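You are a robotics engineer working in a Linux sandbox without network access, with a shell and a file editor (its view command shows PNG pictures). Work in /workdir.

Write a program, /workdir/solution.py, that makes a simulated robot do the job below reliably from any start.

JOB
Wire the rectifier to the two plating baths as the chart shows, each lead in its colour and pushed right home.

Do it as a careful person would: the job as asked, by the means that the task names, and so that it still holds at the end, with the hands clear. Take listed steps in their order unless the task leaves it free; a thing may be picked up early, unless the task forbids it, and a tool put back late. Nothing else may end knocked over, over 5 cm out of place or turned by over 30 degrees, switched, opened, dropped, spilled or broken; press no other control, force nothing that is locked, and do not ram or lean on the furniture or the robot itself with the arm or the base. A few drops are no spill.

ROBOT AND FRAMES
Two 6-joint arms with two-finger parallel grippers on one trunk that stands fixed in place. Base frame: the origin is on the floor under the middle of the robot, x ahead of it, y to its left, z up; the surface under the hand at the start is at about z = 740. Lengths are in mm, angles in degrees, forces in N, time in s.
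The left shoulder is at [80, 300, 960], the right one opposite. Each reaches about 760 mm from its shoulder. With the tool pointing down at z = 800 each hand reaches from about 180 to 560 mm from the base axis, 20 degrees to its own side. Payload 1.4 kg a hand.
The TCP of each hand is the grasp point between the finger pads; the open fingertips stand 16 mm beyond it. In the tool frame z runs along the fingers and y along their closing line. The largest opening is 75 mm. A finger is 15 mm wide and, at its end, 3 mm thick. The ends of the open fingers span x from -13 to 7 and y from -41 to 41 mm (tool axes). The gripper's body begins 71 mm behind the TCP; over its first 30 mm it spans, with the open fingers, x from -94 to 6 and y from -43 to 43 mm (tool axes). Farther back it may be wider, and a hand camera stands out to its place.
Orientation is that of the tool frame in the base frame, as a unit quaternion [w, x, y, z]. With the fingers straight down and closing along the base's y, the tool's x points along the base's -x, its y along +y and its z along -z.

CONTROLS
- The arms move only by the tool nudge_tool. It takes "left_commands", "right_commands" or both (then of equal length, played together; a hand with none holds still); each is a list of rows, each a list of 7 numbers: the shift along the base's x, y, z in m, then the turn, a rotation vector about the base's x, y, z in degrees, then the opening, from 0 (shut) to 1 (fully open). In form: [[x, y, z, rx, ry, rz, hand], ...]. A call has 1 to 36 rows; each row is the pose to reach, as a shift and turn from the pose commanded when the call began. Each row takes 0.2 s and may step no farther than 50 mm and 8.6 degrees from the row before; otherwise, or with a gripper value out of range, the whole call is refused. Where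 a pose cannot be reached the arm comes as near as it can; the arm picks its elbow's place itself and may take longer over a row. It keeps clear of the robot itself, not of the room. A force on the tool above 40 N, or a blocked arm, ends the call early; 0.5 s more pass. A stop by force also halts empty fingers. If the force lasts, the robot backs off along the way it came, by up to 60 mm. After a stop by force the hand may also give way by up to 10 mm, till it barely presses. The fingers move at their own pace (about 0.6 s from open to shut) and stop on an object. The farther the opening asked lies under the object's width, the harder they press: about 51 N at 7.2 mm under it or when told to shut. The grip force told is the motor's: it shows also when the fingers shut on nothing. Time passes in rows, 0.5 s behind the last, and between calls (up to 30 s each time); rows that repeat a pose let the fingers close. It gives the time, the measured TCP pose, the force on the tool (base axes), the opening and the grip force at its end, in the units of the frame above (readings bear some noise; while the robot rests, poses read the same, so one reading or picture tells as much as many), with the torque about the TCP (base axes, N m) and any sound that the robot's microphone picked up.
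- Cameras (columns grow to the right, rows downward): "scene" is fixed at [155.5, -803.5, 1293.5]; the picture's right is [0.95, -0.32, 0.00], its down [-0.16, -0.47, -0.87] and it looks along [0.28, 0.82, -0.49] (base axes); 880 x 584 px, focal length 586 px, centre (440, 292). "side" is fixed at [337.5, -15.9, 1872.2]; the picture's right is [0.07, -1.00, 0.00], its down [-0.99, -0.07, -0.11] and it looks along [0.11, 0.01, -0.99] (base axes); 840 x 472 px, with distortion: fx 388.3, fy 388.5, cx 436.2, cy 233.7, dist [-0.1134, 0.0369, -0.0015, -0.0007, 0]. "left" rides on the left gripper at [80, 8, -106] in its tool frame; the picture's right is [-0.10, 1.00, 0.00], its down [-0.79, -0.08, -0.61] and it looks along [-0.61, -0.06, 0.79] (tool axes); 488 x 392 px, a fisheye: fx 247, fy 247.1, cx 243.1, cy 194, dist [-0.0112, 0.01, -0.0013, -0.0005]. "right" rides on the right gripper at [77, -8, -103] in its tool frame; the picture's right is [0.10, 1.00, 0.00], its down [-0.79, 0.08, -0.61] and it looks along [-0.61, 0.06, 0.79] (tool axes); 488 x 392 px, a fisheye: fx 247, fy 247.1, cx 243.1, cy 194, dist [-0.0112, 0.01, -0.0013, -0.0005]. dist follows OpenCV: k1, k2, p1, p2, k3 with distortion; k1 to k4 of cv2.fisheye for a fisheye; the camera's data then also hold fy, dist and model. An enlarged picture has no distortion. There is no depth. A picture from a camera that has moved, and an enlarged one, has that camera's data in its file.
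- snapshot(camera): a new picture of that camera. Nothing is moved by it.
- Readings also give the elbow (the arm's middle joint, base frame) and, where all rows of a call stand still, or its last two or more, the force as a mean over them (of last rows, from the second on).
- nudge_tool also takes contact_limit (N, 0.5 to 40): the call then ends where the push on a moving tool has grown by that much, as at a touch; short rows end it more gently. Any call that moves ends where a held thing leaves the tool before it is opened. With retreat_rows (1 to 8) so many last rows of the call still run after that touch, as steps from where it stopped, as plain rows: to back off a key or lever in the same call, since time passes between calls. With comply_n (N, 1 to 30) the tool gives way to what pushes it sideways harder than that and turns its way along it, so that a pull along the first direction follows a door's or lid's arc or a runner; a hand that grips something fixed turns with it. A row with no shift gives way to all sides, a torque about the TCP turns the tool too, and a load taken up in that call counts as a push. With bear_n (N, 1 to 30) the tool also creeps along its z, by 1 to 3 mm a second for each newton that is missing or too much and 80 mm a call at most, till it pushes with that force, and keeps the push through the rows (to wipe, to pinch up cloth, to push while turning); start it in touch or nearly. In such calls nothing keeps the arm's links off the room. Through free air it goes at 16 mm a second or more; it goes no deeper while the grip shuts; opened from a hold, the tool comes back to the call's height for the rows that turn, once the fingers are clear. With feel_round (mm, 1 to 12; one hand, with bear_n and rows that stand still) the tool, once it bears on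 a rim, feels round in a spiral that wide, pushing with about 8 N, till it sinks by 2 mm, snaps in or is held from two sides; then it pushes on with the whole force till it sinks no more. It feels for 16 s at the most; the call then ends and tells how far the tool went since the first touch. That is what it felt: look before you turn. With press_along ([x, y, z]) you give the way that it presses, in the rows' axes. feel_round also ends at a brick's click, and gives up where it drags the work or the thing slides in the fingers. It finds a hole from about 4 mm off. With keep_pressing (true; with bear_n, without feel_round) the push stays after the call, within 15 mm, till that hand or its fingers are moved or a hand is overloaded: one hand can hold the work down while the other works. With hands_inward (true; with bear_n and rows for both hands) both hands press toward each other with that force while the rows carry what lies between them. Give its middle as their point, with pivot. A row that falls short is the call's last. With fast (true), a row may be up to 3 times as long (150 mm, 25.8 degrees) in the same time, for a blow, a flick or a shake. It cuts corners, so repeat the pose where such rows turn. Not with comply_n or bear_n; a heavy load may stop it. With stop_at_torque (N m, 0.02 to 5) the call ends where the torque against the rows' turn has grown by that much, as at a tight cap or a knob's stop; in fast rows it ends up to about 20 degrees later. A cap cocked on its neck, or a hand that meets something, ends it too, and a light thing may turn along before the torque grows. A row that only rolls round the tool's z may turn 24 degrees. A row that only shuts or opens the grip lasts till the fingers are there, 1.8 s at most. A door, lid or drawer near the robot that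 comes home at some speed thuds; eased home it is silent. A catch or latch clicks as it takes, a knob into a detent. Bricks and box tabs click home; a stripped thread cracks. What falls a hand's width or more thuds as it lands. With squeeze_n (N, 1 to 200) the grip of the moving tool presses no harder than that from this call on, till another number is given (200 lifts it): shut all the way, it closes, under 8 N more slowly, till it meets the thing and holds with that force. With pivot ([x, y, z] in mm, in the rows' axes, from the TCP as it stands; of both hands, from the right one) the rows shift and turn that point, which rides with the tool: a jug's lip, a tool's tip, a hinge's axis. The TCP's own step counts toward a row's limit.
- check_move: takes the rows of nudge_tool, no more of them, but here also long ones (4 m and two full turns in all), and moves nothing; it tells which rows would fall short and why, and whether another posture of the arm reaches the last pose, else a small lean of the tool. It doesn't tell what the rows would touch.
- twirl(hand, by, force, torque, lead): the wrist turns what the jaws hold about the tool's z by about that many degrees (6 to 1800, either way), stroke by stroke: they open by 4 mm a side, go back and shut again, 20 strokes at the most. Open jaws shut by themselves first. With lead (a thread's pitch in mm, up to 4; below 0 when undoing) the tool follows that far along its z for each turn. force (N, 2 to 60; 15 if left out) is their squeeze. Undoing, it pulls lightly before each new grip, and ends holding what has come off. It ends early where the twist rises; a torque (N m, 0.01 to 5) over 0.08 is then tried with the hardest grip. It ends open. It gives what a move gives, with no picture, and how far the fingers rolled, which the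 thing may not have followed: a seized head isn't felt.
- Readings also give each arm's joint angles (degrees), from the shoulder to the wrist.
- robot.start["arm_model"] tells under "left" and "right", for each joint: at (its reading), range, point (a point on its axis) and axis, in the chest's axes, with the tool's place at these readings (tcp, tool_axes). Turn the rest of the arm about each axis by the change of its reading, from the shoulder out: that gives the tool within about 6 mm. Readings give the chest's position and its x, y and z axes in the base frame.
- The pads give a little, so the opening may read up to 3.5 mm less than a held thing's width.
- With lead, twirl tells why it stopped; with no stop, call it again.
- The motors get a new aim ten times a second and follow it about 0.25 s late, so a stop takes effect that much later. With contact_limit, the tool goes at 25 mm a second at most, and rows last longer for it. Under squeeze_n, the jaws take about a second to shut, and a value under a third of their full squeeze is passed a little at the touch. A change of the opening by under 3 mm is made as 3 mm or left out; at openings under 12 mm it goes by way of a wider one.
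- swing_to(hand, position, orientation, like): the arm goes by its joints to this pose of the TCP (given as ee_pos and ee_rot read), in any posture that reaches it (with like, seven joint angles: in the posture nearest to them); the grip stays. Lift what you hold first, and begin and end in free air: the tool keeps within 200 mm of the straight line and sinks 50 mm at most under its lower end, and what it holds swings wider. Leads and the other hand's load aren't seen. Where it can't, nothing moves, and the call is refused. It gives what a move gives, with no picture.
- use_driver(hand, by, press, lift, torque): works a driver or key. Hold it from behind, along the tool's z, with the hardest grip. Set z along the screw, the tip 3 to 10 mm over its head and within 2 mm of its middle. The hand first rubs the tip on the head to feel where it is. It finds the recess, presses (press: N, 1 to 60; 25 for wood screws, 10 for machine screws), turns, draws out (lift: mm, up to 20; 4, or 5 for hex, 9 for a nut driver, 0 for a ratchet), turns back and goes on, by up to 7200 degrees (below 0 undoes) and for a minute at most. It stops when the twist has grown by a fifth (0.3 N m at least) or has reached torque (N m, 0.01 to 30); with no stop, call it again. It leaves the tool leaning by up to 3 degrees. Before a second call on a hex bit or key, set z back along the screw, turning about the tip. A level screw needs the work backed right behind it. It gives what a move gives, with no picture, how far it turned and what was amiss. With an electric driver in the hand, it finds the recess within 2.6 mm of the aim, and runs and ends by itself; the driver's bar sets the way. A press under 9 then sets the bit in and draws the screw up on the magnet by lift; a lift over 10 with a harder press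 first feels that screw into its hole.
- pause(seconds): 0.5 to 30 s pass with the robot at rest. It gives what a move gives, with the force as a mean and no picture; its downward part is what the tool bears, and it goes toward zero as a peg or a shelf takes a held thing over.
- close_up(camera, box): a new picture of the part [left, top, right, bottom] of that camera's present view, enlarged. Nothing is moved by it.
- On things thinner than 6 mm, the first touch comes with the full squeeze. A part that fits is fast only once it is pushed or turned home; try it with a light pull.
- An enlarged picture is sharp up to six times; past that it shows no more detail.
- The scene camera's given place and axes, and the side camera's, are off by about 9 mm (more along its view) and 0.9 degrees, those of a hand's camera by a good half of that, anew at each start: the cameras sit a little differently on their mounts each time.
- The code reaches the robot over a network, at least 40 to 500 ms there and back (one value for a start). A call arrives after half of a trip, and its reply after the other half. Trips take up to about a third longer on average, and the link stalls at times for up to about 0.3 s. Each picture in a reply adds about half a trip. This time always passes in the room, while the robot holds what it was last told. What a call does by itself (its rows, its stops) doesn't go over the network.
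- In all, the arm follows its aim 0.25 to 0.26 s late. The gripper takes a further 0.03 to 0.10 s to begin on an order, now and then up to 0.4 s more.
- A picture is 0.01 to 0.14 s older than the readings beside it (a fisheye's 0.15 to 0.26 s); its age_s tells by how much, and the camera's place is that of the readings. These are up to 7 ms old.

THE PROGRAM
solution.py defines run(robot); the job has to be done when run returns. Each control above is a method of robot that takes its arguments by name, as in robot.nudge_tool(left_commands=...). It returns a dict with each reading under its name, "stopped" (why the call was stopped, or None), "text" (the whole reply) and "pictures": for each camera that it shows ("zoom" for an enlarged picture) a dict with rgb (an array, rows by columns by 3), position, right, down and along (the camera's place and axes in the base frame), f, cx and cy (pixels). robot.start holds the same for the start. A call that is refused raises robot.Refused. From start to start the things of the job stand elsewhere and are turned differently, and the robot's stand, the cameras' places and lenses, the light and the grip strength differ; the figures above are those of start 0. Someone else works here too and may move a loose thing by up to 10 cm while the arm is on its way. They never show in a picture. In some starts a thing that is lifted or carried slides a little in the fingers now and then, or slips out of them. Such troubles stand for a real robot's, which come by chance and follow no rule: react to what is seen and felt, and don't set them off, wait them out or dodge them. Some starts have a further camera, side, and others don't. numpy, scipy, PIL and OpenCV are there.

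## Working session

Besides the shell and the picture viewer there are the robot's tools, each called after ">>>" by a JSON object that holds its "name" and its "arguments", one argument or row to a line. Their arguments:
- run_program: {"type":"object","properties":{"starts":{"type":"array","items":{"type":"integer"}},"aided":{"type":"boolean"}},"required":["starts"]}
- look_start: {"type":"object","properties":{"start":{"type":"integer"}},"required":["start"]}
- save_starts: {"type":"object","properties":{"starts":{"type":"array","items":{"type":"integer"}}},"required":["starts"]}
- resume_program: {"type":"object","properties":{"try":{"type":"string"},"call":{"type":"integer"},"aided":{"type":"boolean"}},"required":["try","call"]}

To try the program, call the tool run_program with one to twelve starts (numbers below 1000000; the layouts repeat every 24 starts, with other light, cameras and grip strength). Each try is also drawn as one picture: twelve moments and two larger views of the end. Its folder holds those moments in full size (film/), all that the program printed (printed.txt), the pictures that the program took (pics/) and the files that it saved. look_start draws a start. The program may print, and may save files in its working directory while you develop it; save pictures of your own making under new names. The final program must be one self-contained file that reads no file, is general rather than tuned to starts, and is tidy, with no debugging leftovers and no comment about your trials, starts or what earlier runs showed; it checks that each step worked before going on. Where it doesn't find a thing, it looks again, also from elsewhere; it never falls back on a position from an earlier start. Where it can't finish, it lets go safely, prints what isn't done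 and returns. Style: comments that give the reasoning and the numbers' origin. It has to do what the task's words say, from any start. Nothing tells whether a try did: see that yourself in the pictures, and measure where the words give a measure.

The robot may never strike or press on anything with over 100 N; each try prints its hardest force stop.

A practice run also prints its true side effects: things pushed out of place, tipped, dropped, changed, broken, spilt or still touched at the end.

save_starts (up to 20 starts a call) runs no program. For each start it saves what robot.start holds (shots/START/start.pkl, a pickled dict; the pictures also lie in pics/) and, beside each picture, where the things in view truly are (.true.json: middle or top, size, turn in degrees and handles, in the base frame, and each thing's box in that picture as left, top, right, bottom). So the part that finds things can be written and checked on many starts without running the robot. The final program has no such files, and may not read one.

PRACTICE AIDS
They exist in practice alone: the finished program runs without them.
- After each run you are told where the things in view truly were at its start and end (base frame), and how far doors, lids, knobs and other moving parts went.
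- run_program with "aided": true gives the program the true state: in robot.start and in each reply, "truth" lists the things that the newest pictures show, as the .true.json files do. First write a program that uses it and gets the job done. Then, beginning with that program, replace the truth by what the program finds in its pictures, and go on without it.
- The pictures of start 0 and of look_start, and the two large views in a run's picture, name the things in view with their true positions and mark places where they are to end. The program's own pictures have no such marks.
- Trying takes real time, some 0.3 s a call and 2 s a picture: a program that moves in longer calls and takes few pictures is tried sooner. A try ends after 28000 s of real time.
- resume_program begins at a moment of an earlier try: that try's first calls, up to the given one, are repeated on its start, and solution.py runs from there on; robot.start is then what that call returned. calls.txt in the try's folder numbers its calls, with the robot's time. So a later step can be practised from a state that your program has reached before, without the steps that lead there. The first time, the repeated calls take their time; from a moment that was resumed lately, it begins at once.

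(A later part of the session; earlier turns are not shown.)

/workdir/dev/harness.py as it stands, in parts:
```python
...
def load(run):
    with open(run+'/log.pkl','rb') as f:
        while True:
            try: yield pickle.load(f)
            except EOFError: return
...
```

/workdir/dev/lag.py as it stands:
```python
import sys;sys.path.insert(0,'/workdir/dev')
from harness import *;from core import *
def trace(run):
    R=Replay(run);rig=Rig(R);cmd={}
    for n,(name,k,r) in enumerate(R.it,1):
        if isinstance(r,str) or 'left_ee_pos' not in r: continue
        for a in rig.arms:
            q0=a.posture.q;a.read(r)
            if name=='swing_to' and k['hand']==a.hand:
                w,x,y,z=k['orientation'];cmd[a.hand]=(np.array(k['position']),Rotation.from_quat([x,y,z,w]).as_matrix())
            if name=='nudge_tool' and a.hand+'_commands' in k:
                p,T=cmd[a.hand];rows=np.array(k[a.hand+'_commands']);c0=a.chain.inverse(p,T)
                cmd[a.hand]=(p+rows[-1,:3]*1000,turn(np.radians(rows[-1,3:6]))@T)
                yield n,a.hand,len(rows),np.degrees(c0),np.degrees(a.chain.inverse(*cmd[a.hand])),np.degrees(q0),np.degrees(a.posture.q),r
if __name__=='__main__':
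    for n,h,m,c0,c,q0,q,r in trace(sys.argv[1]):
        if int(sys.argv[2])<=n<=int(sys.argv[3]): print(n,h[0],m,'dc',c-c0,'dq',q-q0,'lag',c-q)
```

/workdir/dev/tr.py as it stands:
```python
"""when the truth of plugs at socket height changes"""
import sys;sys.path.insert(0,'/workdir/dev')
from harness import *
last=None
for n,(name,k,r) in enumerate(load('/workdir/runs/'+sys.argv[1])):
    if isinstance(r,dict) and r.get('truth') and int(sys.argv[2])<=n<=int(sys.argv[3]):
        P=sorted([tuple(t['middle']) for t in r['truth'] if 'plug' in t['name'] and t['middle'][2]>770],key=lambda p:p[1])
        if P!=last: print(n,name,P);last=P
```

```bash
cd /workdir && cat dev/harness.py; python3 - <<'E'
import sys;sys.path.insert(0,'/workdir/dev')
from harness import *
for n,(name,k,r) in enumerate(load('/workdir/runs/019_start1')):
    if n in(227,232,236):
        print(n,name,[k for k in r])
        for t in r.get('truth') or []: print('   ',t)
E
```

```text
"""logs every call to log.pkl (a stream of pickles) and all prints to out.txt"""
import pickle,sys,traceback,time,shutil,numpy as np
np.set_printoptions(precision=2,suppress=True,linewidth=200)
class Logged:
    def __init__(s,r):
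        s._r=r;s.start=r.start;s.Refused=r.Refused;s.n=0;s.f=open('log.pkl','wb');pickle.dump(('start',{},dict(r.start)),s.f);s.truth=None
    def __getattr__(s,name):
        def f(**k):
            s.n+=1
            try: r=getattr(s._r,name)(**k)
            except s._r.Refused as e:
                pickle.dump((name,k,str(e)),s.f);print('REFUSED',name,e);raise
            pickle.dump((name,k,dict(r)),s.f);s.f.flush();s.truth=r.get('truth') or s.truth
            if name not in('snapshot','close_up','check_move'):
                x=[l for l in r['text'].split('\n') if not l.startswith(('left_','right_','left joints','right joints','chest','t:','stops so far'))]
                if x: print('   >',*x)
            return r
        return f
class Out:
    def __init__(s,f,L): s.f=f;s.L=L;s.nl=True
    def write(s,t):
        if s.nl and t: s.f.write(f'{s.L.n:4d} ')
        s.f.write(t);s.nl=t.endswith('\n');s.f.flush()
    def flush(s): pass
def run(robot,fn):
    L=Logged(robot);so=sys.stdout;sys.stdout=Out(open('out.txt','w'),L);t=time.time();shutil.copy('/workdir/dev/core.py','core_used.txt')
    try:
        import probes;probes.install(L)
        fn(L)
    except Exception: print(traceback.format_exc());print('CRASH',file=so)
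    print('wall',round(time.time()-t),'cpu',round(time.process_time()));sys.stdout=so;L.f.close()
def load(run):
    with open(run+'/log.pkl','rb') as f:
        while True:
            try: yield pickle.load(f)
            except EOFError: return
class Replay:
    class Refused(Exception): pass
    def __init__(s,run): s.it=load(run);s.start=next(s.it)[2];s.n=0;s.truth=None
    def __getattr__(s,name):
        def f(**k):
            n,kk,r=next(s.it);s.n+=1;assert n==name,(s.n,n,name)
            if isinstance(r,str): raise s.Refused(r)
            s.truth=r.get('truth') or s.truth
            return r
        return f
227 nudge_tool ['stopped', 'text', 't', 'left_ee_pos', 'left_ee_rot', 'left_wrist_force', 'left_wrist_torque', 'left_grip_width', 'left_grasp_force', 'left_joint angles', 'left_elbow', 'right_ee_pos', 'right_ee_rot', 'right_wrist_force', 'right_wrist_torque', 'right_grip_width', 'right_grasp_force', 'right_joint angles', 'right_elbow', "left joints allow a turn about the tool's z of", 'chest position', 'chest axes', 'truth', 'pictures']
    {'name': 'red lead', 'centre': [367.0, 227.0, 762.0], 'corners': [[452.0, 162.0, 785.0], [452.0, 370.0, 785.0], [402.0, 345.0, 772.0], [316.0, 139.0, 746.0]], 'top_z': 785.0}
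    {'name': 'red plug', 'centre': [479.0, 370.0, 785.0], 'size': [12.0, 12.0, 58.0], 'yaw': -57.0, 'tilt': 90, 'foot_top_z': [779.0, 791.0]}
    {'name': 'red plug', 'centre': [479.0, 162.0, 785.0], 'size': [12.0, 12.0, 58.0], 'yaw': 121.0, 'tilt': 90, 'foot_top_z': [779.0, 791.0]}
    {'name': 'black lead', 'centre': [360.0, 183.0, 759.0], 'corners': [[452.0, 300.0, 785.0], [360.0, 290.0, 757.0], [328.0, 75.0, 748.0], [431.0, 104.0, 785.0]], 'top_z': 785.0}
    {'name': 'black plug', 'centre': [479.0, 300.0, 785.0], 'size': [12.0, 12.0, 58.0], 'yaw': -89.0, 'tilt': 90, 'foot_top_z': [779.0, 791.0]}
    {'name': 'black plug', 'centre': [458.0, 103.0, 785.0], 'size': [12.0, 12.0, 58.0], 'yaw': 156.0, 'tilt': 90, 'foot_top_z': [779.0, 791.0]}
    {'name': 'yellow lead', 'centre': [406.0, -50.0, 751.0], 'corners': [[463.0, 142.0, 746.0], [463.0, 142.0, 746.0], [357.0, -160.0, 757.0], [452.0, -187.0, 785.0]], 'top_z': 785.0}
    {'name': 'yellow plug', 'centre': [461.0, 169.0, 746.0], 'size': [12.0, 12.0, 58.0], 'yaw': 13.0, 'tilt': 90, 'foot_top_z': [740.0, 752.0]}
    {'name': 'yellow plug', 'centre': [479.0, -187.0, 785.0], 'size': [12.0, 12.0, 58.0], 'yaw': 24.0, 'tilt': 90, 'foot_top_z': [779.0, 791.0]}
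    {'name': 'black lead', 'centre': [320.0, -132.0, 744.0], 'corners': [[330.0, 92.0, 748.0], [330.0, 92.0, 748.0], [307.0, -357.0, 746.0], [307.0, -357.0, 746.0]], 'top_z': 748.0}
    {'name': 'black plug', 'centre': [322.0, 118.0, 749.0], 'size': [12.0, 12.0, 58.0], 'yaw': -160.0, 'tilt': 92, 'foot_top_z': [740.0, 758.0]}
    {'name': 'black plug', 'centre': [307.0, -384.0, 746.0], 'size': [12.0, 12.0, 58.0], 'yaw': 0.0, 'tilt': 90, 'foot_top_z': [740.0, 752.0]}
    {'name': 'red lead', 'centre': [337.0, 11.0, 743.0], 'corners': [[350.0, -215.0, 746.0], [321.0, 236.0, 746.0], [321.0, 236.0, 746.0], [350.0, -215.0, 746.0]], 'top_z': 746.0}
    {'name': 'red plug', 'centre': [322.0, 263.0, 746.0], 'size': [12.0, 12.0, 58.0], 'yaw': -65.0, 'tilt': 90, 'foot_top_z': [740.0, 752.0]}
    {'name': 'red plug', 'centre': [351.0, -242.0, 746.0], 'size': [12.0, 12.0, 58.0], 'yaw': 90.0, 'tilt': 90, 'foot_top_z': [740.0, 752.0]}
    {'name': 'wiring chart', 'centre': [837.0, 50.0, 1013.0], 'size': [420.0, 193.0, 265.0], 'yaw': -90.0, 'tilt': 0, 'foot_top_z': [880.0, 1145.0]}
232 nudge_tool ['stopped', 'text', 't', 'left_ee_pos', 'left_ee_rot', 'left_wrist_force', 'left_wrist_torque', 'left_grip_width', 'left_grasp_force', 'left_joint angles', 'left_elbow', 'right_ee_pos', 'right_ee_rot', 'right_wrist_force', 'right_wrist_torque', 'right_grip_width', 'right_grasp_force', 'right_joint angles', 'right_elbow', "left joints allow a turn about the tool's z of", 'chest position', 'chest axes', 'heard', 'truth', 'pictures']
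    {'name': 'red lead', 'centre': [367.0, 227.0, 761.0], 'corners': [[452.0, 162.0, 785.0], [452.0, 370.0, 785.0], [406.0, 348.0, 773.0], [317.0, 140.0, 746.0]], 'top_z': 785.0}
    {'name': 'red plug', 'centre': [479.0, 370.0, 785.0], 'size': [12.0, 12.0, 58.0], 'yaw': -56.0, 'tilt': 90, 'foot_top_z': [779.0, 791.0]}
    {'name': 'red plug', 'centre': [479.0, 162.0, 785.0], 'size': [12.0, 12.0, 58.0], 'yaw': 120.0, 'tilt': 90, 'foot_top_z': [779.0, 791.0]}
    {'name': 'black lead', 'centre': [364.0, 185.0, 759.0], 'corners': [[449.0, 106.0, 785.0], [452.0, 300.0, 785.0], [357.0, 287.0, 755.0], [335.0, 82.0, 750.0]], 'top_z': 785.0}
    {'name': 'black plug', 'centre': [479.0, 300.0, 785.0], 'size': [12.0, 12.0, 58.0], 'yaw': -88.0, 'tilt': 90, 'foot_top_z': [779.0, 791.0]}
    {'name': 'black plug', 'centre': [476.0, 106.0, 785.0], 'size': [12.0, 12.0, 58.0], 'yaw': 53.0, 'tilt': 90, 'foot_top_z': [779.0, 791.0]}
    {'name': 'yellow lead', 'centre': [406.0, -50.0, 751.0], 'corners': [[463.0, 142.0, 746.0], [463.0, 142.0, 746.0], [357.0, -160.0, 757.0], [452.0, -187.0, 785.0]], 'top_z': 785.0}
    {'name': 'yellow plug', 'centre': [461.0, 169.0, 746.0], 'size': [12.0, 12.0, 58.0], 'yaw': 13.0, 'tilt': 90, 'foot_top_z': [740.0, 752.0]}
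    {'name': 'yellow plug', 'centre': [479.0, -187.0, 785.0], 'size': [12.0, 12.0, 58.0], 'yaw': 24.0, 'tilt': 90, 'foot_top_z': [779.0, 791.0]}
    {'name': 'black lead', 'centre': [324.0, -130.0, 745.0], 'corners': [[337.0, 94.0, 748.0], [337.0, 94.0, 748.0], [307.0, -356.0, 746.0], [307.0, -356.0, 746.0]], 'top_z': 748.0}
    {'name': 'black plug', 'centre': [325.0, 118.0, 749.0], 'size': [12.0, 12.0, 58.0], 'yaw': -154.0, 'tilt': 91, 'foot_top_z': [740.0, 758.0]}
    {'name': 'black plug', 'centre': [305.0, -382.0, 746.0], 'size': [12.0, 12.0, 58.0], 'yaw': -4.0, 'tilt': 90, 'foot_top_z': [740.0, 752.0]}
    {'name': 'red lead', 'centre': [338.0, 11.0, 743.0], 'corners': [[350.0, -214.0, 746.0], [321.0, 235.0, 746.0], [321.0, 235.0, 746.0], [350.0, -214.0, 746.0]], 'top_z': 746.0}
    {'name': 'red plug', 'centre': [322.0, 262.0, 746.0], 'size': [12.0, 12.0, 58.0], 'yaw': -92.0, 'tilt': 90, 'foot_top_z': [740.0, 752.0]}
    {'name': 'red plug', 'centre': [351.0, -241.0, 746.0], 'size': [12.0, 12.0, 58.0], 'yaw': 81.0, 'tilt': 90, 'foot_top_z': [740.0, 752.0]}
    {'name': 'wiring chart', 'centre': [837.0, 50.0, 1013.0], 'size': [420.0, 193.0, 265.0], 'yaw': -90.0, 'tilt': 0, 'foot_top_z': [880.0, 1145.0]}
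236 close_up ['stopped', 'text', '7.37 times; it has an f, cx and cy of its own', 'truth', 'pictures']
    {'name': 'red lead', 'centre': [367.0, 227.0, 761.0], 'corners': [[452.0, 162.0, 785.0], [452.0, 370.0, 785.0], [406.0, 348.0, 773.0], [317.0, 140.0, 746.0]], 'top_z': 785.0}
    {'name': 'red plug', 'centre': [479.0, 370.0, 785.0], 'size': [12.0, 12.0, 58.0], 'yaw': -56.0, 'tilt': 90, 'foot_top_z': [779.0, 791.0]}
    {'name': 'red plug', 'centre': [479.0, 162.0, 785.0], 'size': [12.0, 12.0, 58.0], 'yaw': 120.0, 'tilt': 90, 'foot_top_z': [779.0, 791.0]}
    {'name': 'black lead', 'centre': [364.0, 185.0, 759.0], 'corners': [[449.0, 106.0, 785.0], [452.0, 300.0, 785.0], [357.0, 287.0, 755.0], [335.0, 82.0, 750.0]], 'top_z': 785.0}
    {'name': 'black plug', 'centre': [479.0, 300.0, 785.0], 'size': [12.0, 12.0, 58.0], 'yaw': -88.0, 'tilt': 90, 'foot_top_z': [779.0, 791.0]}
    {'name': 'black plug', 'centre': [476.0, 106.0, 785.0], 'size': [12.0, 12.0, 58.0], 'yaw': 65.0, 'tilt': 90, 'foot_top_z': [779.0, 791.0]}
    {'name': 'yellow lead', 'centre': [406.0, -50.0, 751.0], 'corners': [[463.0, 142.0, 746.0], [463.0, 142.0, 746.0], [357.0, -160.0, 757.0], [452.0, -187.0, 785.0]], 'top_z': 785.0}
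    {'name': 'yellow plug', 'centre': [461.0, 169.0, 746.0], 'size': [12.0, 12.0, 58.0], 'yaw': 13.0, 'tilt': 90, 'foot_top_z': [740.0, 752.0]}
    {'name': 'yellow plug', 'centre': [479.0, -187.0, 785.0], 'size': [12.0, 12.0, 58.0], 'yaw': 24.0, 'tilt': 90, 'foot_top_z': [779.0, 791.0]}
    {'name': 'black lead', 'centre': [324.0, -130.0, 745.0], 'corners': [[337.0, 94.0, 748.0], [337.0, 94.0, 748.0], [307.0, -356.0, 746.0], [307.0, -356.0, 746.0]], 'top_z': 748.0}
    {'name': 'black plug', 'centre': [325.0, 118.0, 749.0], 'size': [12.0, 12.0, 58.0], 'yaw': -154.0, 'tilt': 91, 'foot_top_z': [740.0, 758.0]}
    {'name': 'black plug', 'centre': [305.0, -382.0, 746.0], 'size': [12.0, 12.0, 58.0], 'yaw': -4.0, 'tilt': 90, 'foot_top_z': [740.0, 752.0]}
    {'name': 'red lead', 'centre': [338.0, 11.0, 743.0], 'corners': [[350.0, -214.0, 746.0], [321.0, 235.0, 746.0], [321.0, 235.0, 746.0], [350.0, -214.0, 746.0]], 'top_z': 746.0}
    {'name': 'red plug', 'centre': [322.0, 262.0, 746.0], 'size': [12.0, 12.0, 58.0], 'yaw': -92.0, 'tilt': 90, 'foot_top_z': [740.0, 752.0]}
    {'name': 'red plug', 'centre': [351.0, -241.0, 746.0], 'size': [12.0, 12.0, 58.0], 'yaw': 81.0, 'tilt': 90, 'foot_top_z': [740.0, 752.0]}
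    {'name': 'wiring chart', 'centre': [837.0, 50.0, 1013.0], 'size': [420.0, 193.0, 265.0], 'yaw': -90.0, 'tilt': 0, 'foot_top_z': [880.0, 1145.0]}
```

```bash
cd /workdir && sed -i "s/'middle'/'centre'/g" dev/tr.py && cat > dev/depths.py <<'E'
"""true depth of the held plug through each push"""
import sys,re,glob;sys.path.insert(0,'/workdir/dev')
from harness import *
ROWX=[540,490,540,490,490,540,490,540,490,490,540,490,540,490,490,540,490,540,540,490,490,490,490,490]
for d in sorted(sum((glob.glob(f'/workdir/runs/{a}*') for a in sys.argv[1:]),[])):
    s=int(d.split('start')[1]);rx=ROWX[s%24];txt={}
    for l in open(d+'/out.txt'):
        m=re.match(r'\s*(\d+)\s+(push \d+|touch|in |sway \S+|The \w+ plug is home|firm \S+)',l)
        if m: txt[int(m.group(1))]=m.group(2)
    print(d.split('/')[-1]);line='';on=False
    for n,(name,k,r) in enumerate(load(d)):
        if n in txt and txt[n].startswith('in '): on=True;line=f'  {n}:'
        if on and name=='nudge_tool' and isinstance(r,dict):
            h='left' if 'left_commands' in k else 'right';p=np.array(r[h+'_ee_pos'])
            P=[np.array(t['centre']) for t in r['truth'] if 'plug' in t['name']];c=min(P,key=lambda c:np.linalg.norm(c-p))
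            line+=f" [{txt.get(n,'')}] {c[0]-rx+29:.0f}"+('*' if 'snap' in str(r.get('heard')) else '')+('!' if r['stopped'] else '')+('P' if 'pop' in str(r.get('heard')) else '')
            if r[h+'_grip_width']>20 or c[0]-rx+29<0: print(line);on=False
E
python3 dev/depths.py 019
```

```text
019_start1
  85: [in ] 6 [] 12 [push 11] 13 [push 15] 18* [] 18 [] 18
  123: [in ] 6 [] 12 [push 11] 13 [push 15] 18* [] 18 [] 18
  157: [in ] 6 [] 11 [push 11] 13 [push 15] 14 [push 18] 18* [] 18 [] 18
  192: [in ] 5 [] 12 [push 11] 13 [push 15] 14 [push 18] 18* [] 18 [] 18
  229: [in ] 7 [] 12 [push 11] 14 [push 15] 15* [] 15 [] 15
  264: [in ] 6 [] 11 [push 11] 16 [push 15] 18* [] 18 [] 18
  302: [in ] 6 [] 8 [push 11] 12 [push 15] 14 [push 18] 17* [] 18 [] 18
  338: [in ] 7 [] 12 [push 11] 14 [push 15] 18* [] 18 [] 18
  372: [in ] 6 [] 11 [push 11] 14 [push 15] 18* [] 18 [] 18
019_start15
  85: [in ] 5 [] 12 [push 11] 16 [push 15] 18* [] 18 [] 18
  118: [in ] 6 [] 12 [push 11] 13 [push 15] 14 [] 16*! [] -53P
  154: [in ] 6 [] 9 [push 11] 13 [push 15] 14 [push 18] 18* [] 18 [] 18
  264: [in ] 6 [] 12 [push 11] 15 [] 15*! [] -56P
  300: [in ] 8 [] 12 [push 11] 14 [] 12*! [] -60P
019_start16
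  85: [in ] 6 [] 12 [push 11] 17* [] 17 [] 17
  119: [in ] 6 [] 11 [push 11] 13 [push 15] 14 [push 18] 18* [] 18 [] 18
  156: [in ] 6 [] 12 [push 11] 14 [push 15] 18* [] 18 [] 18
  194: [in ] 5 [] 12 [push 11] 14 [push 15] 18* [] 18 [] 18
  230: [in ] 5 [] 11 [push 11] 13 [push 15] 13 [push 18] 18* [] 18 [] 18
  266: [in ] 7 [] 12 [push 11] 18* [] 18 [] 18
  301: [in ] 6 [] 12 [push 11] 14 [push 15] 18* [] 18 [] 18
  337: [in ] 5 [] 12 [push 11] 13 [push 15] 15 [] 17*! [] -228
019_start17
  89: [in ] 6 [] 11 [push 11] 16 [push 15] 18* [] 18 [] 18
  121: [in ] 6 [] 12 [push 11] 14 [push 15] 18* [] 18 [] 18
  155: [in ] 6 [] 11 [push 11] 13 [push 15] 14 [push 18] 18* [] 18 [] 18
  194: [in ] 8 [] 12 [push 11] 18* [] 18 [] 18
  226: [in ] 6 [] 12 [push 11] 16* [] 16 [] 16
  261: [in ] 6 [] 11 [push 11] 12 [push 15] 12 [] 14! [] -192
019_start2
  84: [in ] 6 [] 12 [push 11] 14 [push 15] 18* [] 18 [] 18
  122: [in ] 6 [] 12 [push 11] 13 [push 15] 18* [] 18 [] 18
  158: [in ] 9 [] 12 [push 11] 18* [] 18 [] 18
  190: [in ] 6 [] 11 [push 11] 13 [push 15] 14 [] 17*! [] -199
019_start4
  84: [in ] 6 [] 12 [push 11] 14 [push 15] 18* [] 18 [] 18
  120: [in ] 6 [] 11 [push 11] 13 [push 15] 14 [push 18] 18* [] 18 [] 18
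  155: [in ] 6 [] 12 [push 11] 14 [push 15] 18* [] 18 [] 18
  197: [in ] 8 [] 12 [push 11] 14 [push 15] 16* [] 16 [] 16
  251: [in ] 6 [] 11 [push 11] 13 [push 15] 14 [] 15*! [] -116
019_start5
  92: [in ] 6 [] 11 [push 11] 13 [push 15] 14 [push 18] 18* [] 18 [] 18
  126: [in ] 6 [] 11 [push 11] 17* [] 17 [] 17
  157: [in ] 6 [] 12 [push 11] 16 [push 15] 18* [] 18 [] 18
  189: [in ] 8 [] 13 [push 11] 18* [] 18 [] 18
  220: [in ] 8 [] 12 [push 11] 18* [] 18 [] 18
  251: [in ] 6 [] 12 [push 11] 14 [push 15] 18* [] 18 [] 18
  285: [in ] 6 [] 12 [push 11] 13 [push 15] 18* [] 18 [] 18
  323: [in ] 5 [] 11 [push 11] 12 [push 15] 13 [push 18] 14 [push 20] 18* [] 18 [] 18
  363: [in ] 11 [] 13 [push 11] 18* [] 18 [] 18
  396: [in ] 6 [] 11 [push 11] 12 [push 15] 14 [push 18] 17* [] 17 [] 17
019_start6
  87: [in ] 5 [] 11 [push 11] 13 [push 15] 17* [] 17 [] 17
  126: [in ] 6 [] 12 [push 11] 13 [push 15] 17* [] 17 [] 17
  161: [in ] 8 [] 13 [push 11] 17* [] 17 [] 17
  196: [in ] 6 [] 11 [push 11] 14 [push 15] 18* [] 18 [] 18
```

```bash
cd /workdir && cat dev/pushes.py; python3 - <<'E'
import sys,re,glob;sys.path.insert(0,'/workdir/dev')
from harness import *
for d in ['019_start15','019_start2','019_start4','019_start16','019_start17']:
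    print(d);prev=[]
    for n,(name,k,r) in enumerate(load('/workdir/runs/'+d)):
        if name=='nudge_tool' and isinstance(r,dict):
            h='left' if 'left_commands' in k else 'right'
            prev.append((n,h,r[h+'_wrist_force'],r[h+'_wrist_torque'],r[h+'_ee_pos']))
            if r['stopped']:
                for p in prev[-3:]: print('  ',*p)
                print('     ',r['stopped'][:250])
E
```

```text
import sys;sys.path.insert(0,'/workdir/dev')
from lag import *
run=sys.argv[1];R=Replay(run);rig=Rig(R);first=None
for n,h,m,c0,c,q0,q,r in trace(run):
    if int(sys.argv[2])<=n<=int(sys.argv[3]):
        a=rig.arms[h=='right'];p,T=a.chain.forward(np.radians(q))[:2];first=first or(p,T);J=a.chain.jacobian(np.radians(q))
        W=np.linalg.solve(J.T,np.radians(c-q)*a.STIFFNESS)
        print(n,'pos',(p-first[0]).round(1),'rot',np.degrees(turn_vector(T@first[1].T)).round(1),'Fread',r[h+'_wrist_force'],r[h+'_wrist_torque'],'lagF',(-W[:3]).round(1),(-W[3:]/1000),r.get('heard',''))
019_start15
   120 left [-2.5, -4.1, 0.5] [-0.01, 0.17, 0.06] [515.0, 106.0, 793.1]
   121 left [-7.0, -4.5, 2.0] [-0.13, 0.28, -0.03] [517.3, 106.3, 793.3]
   122 left [-2.4, 0.3, 2.9] [-0.31, -0.36, -0.07] [514.8, 106.0, 791.0]
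      stopped in row 10 (left hand): the force on the tool passed its limit at 40 N (the readings are from after the stop); the commanded pose is now the measured one
   265 left [-11.2, 0.4, -0.5] [-0.01, -0.07, 0.07] [509.3, 216.2, 791.3]
   266 left [-2.5, -1.0, -3.4] [-0.06, 0.32, -0.07] [513.7, 216.1, 792.5]
   267 left [-3.4, 0.7, 1.2] [-0.16, -0.47, -0.04] [510.4, 215.7, 791.8]
      stopped in row 11 (left hand): the force on the tool passed its limit at 40 N (the readings are from after the stop); the commanded pose is now the measured one
   301 left [-12.5, 1.5, 0.8] [-0.01, -0.06, 0.04] [511.1, 216.2, 790.9]
   302 left [0.1, -1.7, -3.6] [-0.04, 0.25, -0.06] [514.5, 216.2, 792.5]
   303 left [-3.6, -0.6, -1.1] [0.07, -0.05, -0.02] [510.1, 215.8, 792.1]
      stopped in row 11 (left hand): the force on the tool passed its limit at 40 N (the readings are from after the stop); the commanded pose is now the measured one
019_start2
   192 right [-3.6, 4.0, 0.1] [0.06, 0.26, 0.03] [513.7, -50.6, 803.7]
   193 right [-8.5, 4.0, -0.9] [0.09, 0.38, 0.05] [516.0, -51.2, 804.5]
   194 right [-2.3, -0.2, 2.4] [-0.02, -0.06, 0.05] [514.9, -49.5, 802.1]
      stopped in row 11 (right hand): the force on the tool passed its limit at 40 N (the readings are from after the stop); the commanded pose is now the measured one
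   194 right [-2.3, -0.2, 2.4] [-0.02, -0.06, 0.05] [514.9, -49.5, 802.1]
   195 left [0.1, -0.6, 0.2] [0.02, -0.01, -0.01] [380.3, 137.1, 854.0]
   196 right [-2.3, -3.6, -1.6] [-0.02, -0.11, 0.01] [510.1, -46.8, 801.6]
      stopped in row 8 (right hand): the force on the tool passed its limit at 40 N (the readings are from after the stop); the commanded pose is now the measured one
019_start4
   218 right [-1.0, -1.8, 0.6] [0.08, 0.02, -0.01] [234.5, -323.0, 770.5]
   219 right [-4.0, 0.6, 12.0] [0.16, -0.13, 0.02] [231.0, -325.5, 758.3]
   220 right [-1.0, -0.4, 0.6] [0.09, -0.1, 0.0] [231.5, -325.7, 758.8]
      stopped in row 1 (right hand): the force on the tool passed its limit at 40 N (the readings are from after the stop); the commanded pose is now the measured one
   253 right [-5.1, 3.4, 0.1] [0.07, 0.22, 0.01] [462.8, -4.1, 802.1]
   254 right [-10.1, 3.7, 0.0] [0.09, 0.26, 0.0] [465.0, -4.7, 802.7]
   255 right [-1.1, 0.3, 2.5] [0.56, -0.54, 0.19] [462.6, -2.6, 800.7]
      stopped in row 10 (right hand): the force on the tool passed its limit at 40 N (the readings are from after the stop); the commanded pose is now the measured one
   255 right [-1.1, 0.3, 2.5] [0.56, -0.54, 0.19] [462.6, -2.6, 800.7]
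   256 left [0.2, 0.1, 0.7] [-0.03, 0.03, 0.0] [330.6, 182.7, 857.1]
   257 right [-2.0, -3.6, 0.4] [0.09, -0.11, 0.2] [457.8, 0.7, 800.1]
      stopped in row 9 (right hand): the force on the tool passed its limit at 40 N (the readings are from after the stop); the commanded pose is now the measured one
019_start16
   339 right [-4.2, 3.4, -1.9] [0.07, 0.3, 0.04] [462.8, -52.5, 796.2]
   340 right [-10.1, 2.8, -3.2] [0.1, 0.11, -0.12] [465.5, -52.8, 796.5]
   341 right [-2.2, 0.3, 2.2] [0.22, -0.27, 0.09] [463.8, -52.2, 793.9]
      stopped in row 10 (right hand): the force on the tool passed its limit at 40 N (the readings are from after the stop); the commanded pose is now the measured one
   341 right [-2.2, 0.3, 2.2] [0.22, -0.27, 0.09] [463.8, -52.2, 793.9]
   342 left [0.3, 1.2, 0.2] [-0.02, 0.01, -0.02] [332.8, 144.6, 847.8]
   343 right [-3.0, -3.1, 0.8] [0.1, -0.18, 0.12] [460.4, -48.8, 792.4]
      stopped in row 9 (right hand): the force on the tool passed its limit at 40 N (the readings are from after the stop); the commanded pose is now the measured one
019_start17
   263 right [-5.4, 3.1, -2.5] [-0.03, 0.09, -0.03] [514.5, -100.8, 799.4]
   264 right [-10.3, 3.2, -0.8] [-0.01, -0.17, -0.06] [516.1, -100.9, 800.1]
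   265 right [-0.5, 1.2, 1.0] [0.02, -0.02, 0.0] [512.9, -99.6, 796.9]
      stopped in row 9 (right hand): the force on the tool passed its limit at 40 N (the readings are from after the stop); the commanded pose is now the measured one
   265 right [-0.5, 1.2, 1.0] [0.02, -0.02, 0.0] [512.9, -99.6, 796.9]
   266 left [0.4, 0.2, -0.5] [0.05, -0.01, -0.02] [378.8, 87.5, 860.8]
   267 right [-7.7, -2.5, 1.6] [0.01, -0.13, -0.01] [503.5, -97.9, 795.7]
      stopped in row 8 (right hand): the force on the tool passed its limit at 40 N (the readings are from after the stop); the commanded pose is now the measured one
```

```bash
cd /workdir && dev/s 019 15 118 330 170 | head -150
```

```text
 118    touch [ 6.6   1.16 -0.24]
 118    in left [ 6.6   1.16 -0.24]
 120    push 11 [13.76  0.11  1.69]
 121    push 15 [15.1   0.51  2.15]
 122    > heard: snap stopped in row 10 (left hand): the force on the tool passed its limit at 40 N (the readings are from after the stop); the commanded pose is now the 
 122 Starting this step over: the left hand's move ended early (stopped in row 10 (left hand): the force on the tool passed its limit at 40 N (the readings are from after
 123    > heard: pop
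 135    plan [452. 140.] B+ left (37.0, 0, 0) True 1.7
 140    hover [0.5 6.5 0. ] -4.0 0.78
 142    down [0.06 0.29 1.1 ] (37.0, 0, 0)
 143    shut [-0.12  1.4   0.88] 11.2
 146    onlooker 380 55
 151    held [-3.25 -0.   -1.23] 40.0 0.69 disc [-0.   1.8  0.4] 0.87
 152    lined [-4.31 -0.68 -0.4 ]
 153    touch [ 5.7   1.24 -0.58]
 154    sway 0 [ 8.29  1.32 -0.62]
 154    in left [ 8.29  1.32 -0.62]
 156    push 11 [13.54  0.    2.65]
 157    push 15 [15.34  0.15  3.56]
 158    > heard: snap
 158    push 18 [19.21  0.51  4.43]
 162 The red plug is home in B+.
 169    plan [ 464. -237.] gold probe right (37.0, 0, 0) True 4.6
 174    hover [-2.5 -3.5  0. ] 1.5 0.88
 180    down [3.38 0.6  9.19] (37.0, 0, 0)
 181    shut [3.39 0.62 8.79] 10.8
 184    onlooker 380 55
 189    held [-2.5 -0.  -8.5] 37.0 0.88 disc [-0.   0.4  1. ] 0.89
 192    held [-2.61  0.   -8.88] 38.0 0.88 disc [-0.   0.4  1. ] 0.89
 197    lined [-7.26 -5.79  2.18]
 198    touch [  1.71 -10.05   4.9 ]
 199    sway 0 [  2.02 -10.59   5.16]
 200    sway 1.8 [  2.02 -10.12   1.85]
 201    sway 2.5 [ 2.03 -9.42 -0.26]
 202    sway 3.2 [  2.98 -11.     3.45]
 203    sway 4.0 [ 2.69 -9.76 -1.49]
 206    held [-3.01 -0.   -9.18] 38.0 0.88 disc [-0.   0.4  1. ] 0.89
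 211    lined [-4.85 -7.36  4.68]
 212    touch [ 1.29 -8.73  6.41]
 213    sway 0 [ 1.61 -9.11  5.92]
 214    sway 1.8 [ 1.83 -8.75  4.  ]
 215    sway 2.5 [ 1.51 -8.34  2.49]
 216    sway 3.2 [ 1.59 -7.45  0.78]
 217    sway 4.0 [ 1.63 -8.04  3.74]
 220    held [-2.51 -0.   -8.88] 38.0 0.88 disc [-0.   0.4  1. ] 0.89
 225    lined [-4.89 -6.93  4.06]
 226    touch [ 1.85 -7.86  6.  ]
 227    sway 0 [ 2.11 -8.33  5.98]
 228    sway 1.8 [ 2.09 -9.58  3.77]
 229    sway 2.5 [ 2.61 -9.03  2.33]
 230    sway 3.2 [ 2.33 -8.4   1.62]
 231    sway 4.0 [ 2.66 -8.64  0.87]
 233    lay down [ 373.55 -153.37  746.  ] -59.42935930480547
 244    plan [ 454. -116.] A+ left (37.0, 0, 0) True 4.8
 249    hover [-0.5 -3.   0. ] 0.0 0.91
 251    down [-1.24 -0.43  0.5 ] (37.0, 0, 0)
 252    shut [-0.78 -1.87  0.38] 11.0
 255    onlooker 380 55
 260    held [ 0.2  0.  -0. ] 37.0 0.83 disc [-0.   1.  -0.6] 0.86
 263    lined [-4.15  0.51 -0.66]
 264    touch [7.17 1.2  0.62]
 264    in left [7.17 1.2  0.62]
 266    push 11 [15.81 -0.12  1.93]
 267    > heard: snap stopped in row 11 (left hand): the force on the tool passed its limit at 40 N (the readings are from after the stop); the commanded pose is now the 
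 267 Starting this step over: the left hand's move ended early (stopped in row 11 (left hand): the force on the tool passed its limit at 40 N (the readings are from after
 268    > heard: pop
 280    plan [448. 206.] A+ left (37.0, 0, 0) True 4.7
 285    hover [2.5 4.  0. ] -1.5 0.88
 288    down [-1.12  0.72  0.89] (37.0, 0, 0)
 289    shut [-1.04  0.65  0.99] 11.0
 292    onlooker 380 55
 297    held [-2.  0. -0.] 37.0 0.76 disc [-0.   1.4 -1. ] 0.85
 298    lined [-2.98 -0.48  0.  ]
 299    touch [5.94 0.86 0.64]
 300    sway 0 [9.66 0.95 0.92]
 300    in left [9.66 0.95 0.92]
 302    push 11 [14.47  0.09  1.65]
 303    > heard: snap stopped in row 11 (left hand): the force on the tool passed its limit at 40 N (the readings are from after the stop); the commanded pose is now the 
 303 Starting this step over: the left hand's move ended early (stopped in row 11 (left hand): the force on the tool passed its limit at 40 N (the readings are from after
 304    > heard: pop
 309 Starting this step over: the right hand fell short of its pose.
 314 Starting this step over: the right hand fell short of its pose.
 318 Starting this step over: the right hand fell short of its pose.
 327    plan [462. 433.] degreasing anode left (37.0, 0, 0) True 4.6
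 328 Starting this step over: the right hand fell short of its pose.
```

```bash
cd /workdir && cat dev/lag.py; cat > dev/seatmove.py <<'E'
"""did a seated plug move later"""
import sys,re,glob;sys.path.insert(0,'/workdir/dev')
from harness import *
ROWX=[540,490,540,490,490,540,490,540,490,490,540,490,540,490,490,540,490,540,540,490,490,490,490,490]
for d in sorted(sum((glob.glob(f'/workdir/runs/{a}*') for a in sys.argv[1:]),[])):
    s=int(d.split('start')[1]);rx=ROWX[s%24];H={}
    for n,(name,k,r) in enumerate(load(d)):
        if isinstance(r,dict):
            for t in r.get('truth') or []:
                c=t['centre']
                if 'plug' in t['name'] and abs(c[2]-785)<1.5 and c[0]>rx-16:
                    h=H.setdefault(round(c[1]/10),[])
                    if not h or h[-1][1]!=c[0]-rx+29: h.append((n,int(c[0]-rx+29)))
    print(d.split('/')[-1])
    for y,h in H.items(): print('   ',y*10,h)
E
python3 dev/seatmove.py 019
```

```text
import sys;sys.path.insert(0,'/workdir/dev')
from harness import *;from core import *
def trace(run):
    R=Replay(run);rig=Rig(R);cmd={}
    for n,(name,k,r) in enumerate(R.it,1):
        if isinstance(r,str) or 'left_ee_pos' not in r: continue
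        for a in rig.arms:
            q0=a.posture.q;a.read(r)
            if name=='swing_to' and k['hand']==a.hand:
                w,x,y,z=k['orientation'];cmd[a.hand]=(np.array(k['position']),Rotation.from_quat([x,y,z,w]).as_matrix())
            if name=='nudge_tool' and a.hand+'_commands' in k:
                p,T=cmd[a.hand];rows=np.array(k[a.hand+'_commands']);c0=a.chain.inverse(p,T)
                cmd[a.hand]=(p+rows[-1,:3]*1000,turn(np.radians(rows[-1,3:6]))@T)
                yield n,a.hand,len(rows),np.degrees(c0),np.degrees(a.chain.inverse(*cmd[a.hand])),np.degrees(q0),np.degrees(a.posture.q),r
if __name__=='__main__':
    for n,h,m,c0,c,q0,q,r in trace(sys.argv[1]):
        if int(sys.argv[2])<=n<=int(sys.argv[3]): print(n,h[0],m,'dc',c-c0,'dq',q-q0,'lag',c-q)
019_start1
    370 [(88, 18)]
    160 [(126, 18)]
    -190 [(160, 14), (161, 18)]
    300 [(195, 14), (196, 18)]
    110 [(231, 14), (232, 15)]
    -300 [(266, 16), (267, 18)]
    50 [(305, 14), (306, 17), (307, 18)]
    -240 [(340, 14), (341, 18)]
    -10 [(374, 14), (375, 18)]
019_start15
    -250 [(87, 16), (88, 18)]
    100 [(121, 14), (122, 16), (157, 14), (158, 18)]
    210 [(266, 15), (302, 14)]
019_start16
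    -290 [(87, 17)]
    -160 [(122, 14), (123, 18)]
    270 [(158, 14), (159, 18)]
    60 [(196, 14), (197, 18)]
    -110 [(234, 18)]
    -340 [(268, 18)]
    -400 [(303, 14), (304, 18)]
    -50 [(340, 15), (341, 17)]
019_start17
    -340 [(91, 16), (92, 18)]
    -210 [(123, 14), (124, 18)]
    220 [(158, 14), (159, 18)]
    10 [(196, 18)]
    -450 [(228, 16)]
    -100 [(265, 14)]
019_start2
    270 [(86, 14), (87, 18)]
    60 [(125, 18)]
    -400 [(160, 18)]
    -50 [(193, 14), (194, 17)]
019_start4
    160 [(86, 14), (87, 18)]
    -190 [(123, 14), (124, 18)]
    300 [(157, 14), (158, 18)]
    110 [(199, 14), (200, 16)]
    -10 [(254, 14), (255, 15)]
    0 [(257, 15)]
019_start5
    0 [(95, 14), (96, 18)]
    -350 [(128, 17)]
    320 [(159, 16), (160, 18)]
    110 [(191, 18)]
    -240 [(222, 18)]
    -110 [(253, 14), (254, 18)]
    -300 [(288, 18)]
    -60 [(327, 14), (328, 18)]
    60 [(365, 18)]
    250 [(399, 14), (400, 17)]
019_start6
    -110 [(90, 17)]
    110 [(129, 17)]
    -300 [(163, 17)]
    -60 [(198, 14), (199, 18)]
```

```bash
cd /workdir && python3 dev/lag.py runs/019_start15 100 182 | grep ' r ' | sed 's/dc.*lag/lag/'; echo; dev/s 019 4 208 225 170; echo; dev/s 019 6 205 260 260
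```

```text
100 r 12 lag [-0.21 -0.89  0.87 -0.71 -0.44 -0.53]
110 r 14 lag [ 0.75  1.59  0.02 -1.04 -0.28  0.58]
127 r 4 lag [ 0.59  1.53 -0.14 -1.03 -0.2   0.56]
130 r 10 lag [ 0.25 -0.57  0.81 -0.93 -0.3   1.28]
136 r 9 lag [ 0.56 -0.82  2.14 -1.22 -0.87  0.27]
146 r 15 lag [ 0.76  2.81 -0.08 -1.74 -0.4   1.02]
164 r 10 lag [ 0.34 -0.37  0.98 -1.07 -0.17  1.05]
171 r 4 lag [ 0.37 -0.38  1.15 -1.02 -0.38  1.02]
172 r 15 lag [ 0.57  1.06  2.03 -2.63  0.47  1.06]
175 r 7 lag [ 0.85  1.26  1.15 -1.93  0.59  0.41]
176 r 1 lag [ 0.85  1.25  1.17 -1.95  0.28  0.8 ]
177 r 2 lag [ 0.8   1.26  1.16 -2.25 -0.37  0.74]
178 r 2 lag [ 0.79  1.18  1.16 -2.24 -0.49  0.79]
179 r 2 lag [ 0.76  1.07  1.17 -2.23 -0.5   0.67]
180 r 5 lag [ 0.75  1.68  0.96 -1.94 -0.42  0.71]
181 r 4 lag [ 0.81  1.61  0.99 -1.91 -0.42  0.72]
182 r 8 lag [ 0.33 -0.68  0.52 -1.58 -0.75  0.41]

 211    plan [ 228. -331.] gold work right (37.0, 0, -8) True 8.6
 216    hover [-2.  -6.5  0. ] 0.0 0.93
 219    down [ 0.97 -2.74  2.81] (37.0, 0, 0)
 220    > stopped in row 1 (right hand): the force on the tool passed its limit at 40 N (the readings are from after the stop); the commanded pose is now the measured one
 220 Starting this step over: the right hand's move ended early (stopped in row 1 (right hand): the force on the tool passed its limit at 40 N (the readings are from afte


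 210    plan [334. 295.] degreasing anode left (37.0, -14, 30) True 6.8
 215    hover [-11.5   3.    0. ] -1.5 0.91
 216    > the left forearm leant on something, up to 14 N
 217    > the left forearm leant on something, up to 9 N
 218    > the left forearm leant on something, up to 5 N
 219    > the left forearm leant on something, up to 19 N
 219    down [-1.09 -5.07 13.21] (37.0, -14, 30)
 220    > the left forearm leant on something, up to 12 N
 220    shut [-0.9  -5.05 13.06] 0.0
 220 Starting this step over: the left hand does not hold a plug squarely (0.0 mm).
 221    > the left forearm leant on something, up to 8 N
 222    > the left forearm leant on something, up to 8 N
 230    plan [303. 316.] degreasing work left (37.0, 0, 0) True 7.1
 235    hover [-3.5  7.   0. ] 0.0 0.9
 239    down [3.26 0.98 3.52] (37.0, 0, 0)
 240    shut [3.9  2.18 3.44] 10.9
 243    onlooker 380 55
 248    held [-9.52  0.   -1.55] 39.0 0.89 disc [ 0.  -0.6  0. ] 0.94
 250    lay down [266.42 249.51 746.  ] 60.62386016124101
 251    > left hand out of reach, approached as far as the arm can: row 8 (row 8: the arm would meet the robot's body; short by 10.0 mm and 4.0 degrees)
 251 Starting this step over: the left hand's move ended early (out of reach).
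 253    > left hand out of reach, approached as far as the arm can: row 1 (row 1: the arm would meet the robot's body; short by 13.0 mm and 1.0 degrees)
 253 Stopped: the left hand's move ended early (out of reach).
 253 Not done: no plug in degreasing anode, degreasing work, A-, B+, gold probe, gold anode.
 253 wall 609 cpu 63
```

```bash
cd /workdir && python3 dev/lag.py runs/019_start15 1 112 | grep ' r ' | sed 's/dc.*lag/lag/' | tail -22; python3 - <<'E'
import sys;sys.path.insert(0,'/workdir/dev')
from harness import *
for n,(name,k,r) in enumerate(load('/workdir/runs/019_start15')):
    if n in(109,110,111,121,122,146):
        print(n,name,np.array(k.get('right_commands',[[0]]))[-3:]*1);print(r['text'])
E
```

```text
60 r 11 lag [ 0.08  0.83 -1.18  0.13  0.26  0.32]
67 r 4 lag [-0.01  0.75 -0.95  0.15  0.08  0.23]
68 r 15 lag [-0.13  1.01 -0.21 -0.17  0.52  0.63]
71 r 5 lag [-0.09  0.76  0.45 -0.34  0.6  -0.1 ]
72 r 4 lag [ 0.3   0.78  0.43 -0.5   0.64 -0.27]
73 r 4 lag [ 0.22  0.78  0.38 -0.64  0.49 -0.17]
74 r 5 lag [-0.25 -0.95 -0.91  0.98  0.37 -0.21]
75 r 16 lag [-0.45 -0.84  0.27 -0.28 -0.53 -0.69]
79 r 9 lag [-0.2   0.54 -0.77  0.59 -0.25 -0.46]
82 r 2 lag [-0.13  0.51 -0.47 -0.26  0.23 -0.39]
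83 r 1 lag [ 0.29 -0.83  0.13  0.24 -0.34 -0.34]
84 r 1 lag [ 0.29 -0.83 -0.72  0.23  0.12 -0.38]
85 r 5 lag [-0.05  0.15 -2.1  -4.03 -0.15 -0.09]
86 r 4 lag [-0.48  0.06 -2.97 -6.61 -0.24 -0.45]
87 r 14 lag [ -0.14  -2.5   -2.18 -13.9    1.08  -0.15]
88 r 13 lag [ -0.33  -2.77  -2.78 -20.62   1.25  -0.28]
89 r 6 lag [ 0.03  0.    0.7  -1.02 -0.42 -0.52]
90 r 4 lag [-0.05  0.01  0.71 -1.   -0.46 -0.57]
91 r 5 lag [ 0.15 -1.08  0.65  0.66  0.39  0.28]
94 r 10 lag [-0.06 -0.55 -0.73  0.39  0.24  0.27]
100 r 12 lag [-0.21 -0.89  0.87 -0.71 -0.44 -0.53]
110 r 14 lag [ 0.75  1.59  0.02 -1.04 -0.28  0.58]
109 nudge_tool [[0]]
t: 172.7
left_ee_pos: [418.5, 106.6, 809.6]
left_ee_rot: [0.3, 0.025, 0.953, 0.015]
left_wrist_force: [3.6, -4.8, -0.9]
left_wrist_torque: [0.05, 0.05, 0.08]
left_grip_width: 11.0
left_grasp_force: 56.0
left_joint angles: [33.5, 24.8, 0.0, 119.7, 5.6, 109.2, 25.4]
left_elbow: [169.1, 228.1, 1200.0]
right_ee_pos: [266.3, -432.6, 1019.9]
right_ee_rot: [0.09, -0.022, 0.996, -0.019]
right_wrist_force: [1.9, -1.2, 2.3]
right_wrist_torque: [-0.01, 0.05, 0.03]
right_grip_width: 74.8
right_grasp_force: 0.1
right_joint angles: [-29.6, -6.3, 0.0, 100.5, 75.8, 86.6, -31.8]
right_elbow: [52.0, -295.9, 1222.0]
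left joints allow a turn about the tool's z of: [150.0, -90.0]
chest position: [-0.1, -0.0, 960.2]
chest axes: [[1.0, 0.0, 0.0], [0.0, 1.0, 0.0], [0.0, 0.0, 1.0]]
110 nudge_tool [[  0.13   0.29  -0.15   8.96 -16.56  46.75   1.  ]
 [  0.13   0.32  -0.16  10.47 -17.74  50.7    1.  ]
 [  0.11   0.35  -0.17  12.1  -18.85  54.66   1.  ]]
t: 176.1
left_ee_pos: [418.5, 106.9, 809.5]
left_ee_rot: [0.3, 0.025, 0.953, 0.015]
left_wrist_force: [3.9, -2.9, -1.1]
left_wrist_torque: [0.04, 0.02, 0.08]
left_grip_width: 11.0
left_grasp_force: 55.9
left_joint angles: [33.5, 24.8, 0.0, 119.7, 5.6, 109.2, 25.4]
left_elbow: [169.1, 228.1, 1200.0]
right_ee_pos: [383.5, -91.1, 862.5]
right_ee_rot: [0.26, -0.461, 0.84, 0.119]
right_wrist_force: [-2.5, -1.1, 1.6]
right_wrist_torque: [-0.08, 0.03, 0.0]
right_grip_width: 74.8
right_grasp_force: 0.1
right_joint angles: [30.1, 12.7, 0.0, 121.6, 14.6, 77.6, -23.9]
right_elbow: [128.1, -261.0, 1217.0]
right joints allow a turn about the tool's z of: [150.0, -90.0]
chest position: [-0.1, -0.0, 960.2]
chest axes: [[1.0, 0.0, 0.0], [0.0, 1.0, 0.0], [0.0, 0.0, 1.0]]
111 pause [[0]]
t: 177.2
left_ee_pos: [418.4, 106.9, 809.5]
left_ee_rot: [0.3, 0.024, 0.953, 0.016]
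left_wrist_force: [2.1, -2.3, -2.1]
left_mean force: [2.71, -2.95, -1.31]
left_wrist_torque: [0.04, 0.02, 0.09]
left_grip_width: 11.0
left_grasp_force: 55.8
left_joint angles: [33.5, 24.8, 0.0, 119.7, 5.6, 109.2, 25.4]
left_elbow: [169.1, 228.1, 1200.0]
right_ee_pos: [382.9, -90.2, 862.3]
right_ee_rot: [0.26, -0.462, 0.839, 0.119]
right_wrist_force: [0.4, -0.9, 2.4]
right_mean force: [0.12, -0.26, 1.98]
right_wrist_torque: [-0.04, 0.02, 0.03]
right_grip_width: 74.8
right_grasp_force: 0.0
right_joint angles: [30.3, 12.7, 0.0, 121.7, 14.6, 77.5, -23.9]
right_elbow: [128.0, -260.9, 1217.9]
chest position: [-0.1, -0.0, 960.2]
chest axes: [[1.0, 0.0, 0.0], [0.0, 1.0, 0.0], [0.0, 0.0, 1.0]]
121 nudge_tool [[0]]
t: 192.9
left_ee_pos: [517.3, 106.3, 793.3]
left_ee_rot: [0.306, 0.022, 0.952, 0.011]
left_wrist_force: [-7.0, -4.5, 2.0]
left_wrist_torque: [-0.13, 0.28, -0.03]
left_grip_width: 11.0
left_grasp_force: 56.7
left_joint angles: [26.5, 41.2, 0.0, 96.8, 9.5, 105.4, 19.2]
left_elbow: [234.1, 213.9, 1158.9]
right_ee_pos: [381.8, -90.3, 861.2]
right_ee_rot: [0.258, -0.462, 0.84, 0.119]
right_wrist_force: [-0.4, -0.4, 2.1]
right_wrist_torque: [-0.05, 0.03, -0.04]
right_grip_width: 74.8
right_grasp_force: 0.1
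right_joint angles: [30.3, 12.8, 0.0, 121.8, 14.5, 77.5, -23.9]
right_elbow: [127.8, -260.1, 1217.0]
left joints allow a turn about the tool's z of: [140.0, -100.0]
chest position: [-0.5, -0.0, 960.2]
chest axes: [[1.0, 0.0, 0.0004], [0.0, 1.0, 0.0], [-0.0004, 0.0, 1.0]]
122 nudge_tool [[0]]
t: 195.4
left_ee_pos: [514.8, 106.0, 791.0]
left_ee_rot: [0.305, 0.023, 0.952, 0.011]
left_wrist_force: [-2.4, 0.3, 2.9]
left_wrist_torque: [-0.31, -0.36, -0.07]
left_grip_width: 11.0
left_grasp_force: 55.6
left_joint angles: [26.6, 41.2, 0.0, 97.5, 8.8, 105.5, 19.3]
left_elbow: [233.0, 213.1, 1159.1]
right_ee_pos: [381.9, -90.6, 861.3]
right_ee_rot: [0.258, -0.462, 0.84, 0.119]
right_wrist_force: [0.1, 0.3, 0.0]
right_wrist_torque: [0.01, -0.01, 0.0]
right_grip_width: 74.8
right_grasp_force: 0.0
right_joint angles: [30.2, 12.8, 0.0, 121.8, 14.6, 77.5, -24.0]
right_elbow: [127.8, -260.1, 1217.0]
left joints allow a turn about the tool's z of: [140.0, -100.0]
chest position: [-0.3, -0.0, 960.2]
chest axes: [[1.0, 0.0, 0.0002], [0.0, 1.0, 0.0], [-0.0002, 0.0, 1.0]]
heard: snap
stops so far: 1, the hardest at 40 N
stopped in row 10 (left hand): the force on the tool passed its limit at 40 N (the readings are from after the stop); the commanded pose is now the measured one
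146 nudge_tool [[  0.13   0.29  -0.15   9.05 -16.86  47.25   1.  ]
 [  0.13   0.32  -0.16  10.53 -17.89  50.96   1.  ]
 [  0.11   0.35  -0.17  12.1  -18.85  54.66   1.  ]]
t: 240.5
left_ee_pos: [419.0, 105.4, 810.4]
left_ee_rot: [0.301, 0.023, 0.953, 0.012]
left_wrist_force: [3.0, -3.8, -1.4]
left_wrist_torque: [0.07, 0.01, 0.02]
left_grip_width: 11.0
left_grasp_force: 56.4
left_joint angles: [33.5, 24.8, 0.0, 119.5, 5.7, 109.0, 25.7]
left_elbow: [168.9, 227.9, 1199.9]
right_ee_pos: [382.8, -92.3, 868.6]
right_ee_rot: [0.264, -0.464, 0.837, 0.117]
right_wrist_force: [1.3, -0.5, 3.1]
right_wrist_torque: [-0.13, 0.02, -0.02]
right_grip_width: 74.8
right_grasp_force: 0.1
right_joint angles: [30.1, 11.5, 0.0, 121.7, 15.3, 77.7, -24.3]
right_elbow: [123.0, -262.8, 1219.0]
right joints allow a turn about the tool's z of: [150.0, -90.0]
chest position: [-0.1, -0.0, 960.2]
chest axes: [[1.0, 0.0, 0.0], [0.0, 1.0, 0.0], [0.0, 0.0, 1.0]]
stops so far: 1, the hardest at 40 N
```

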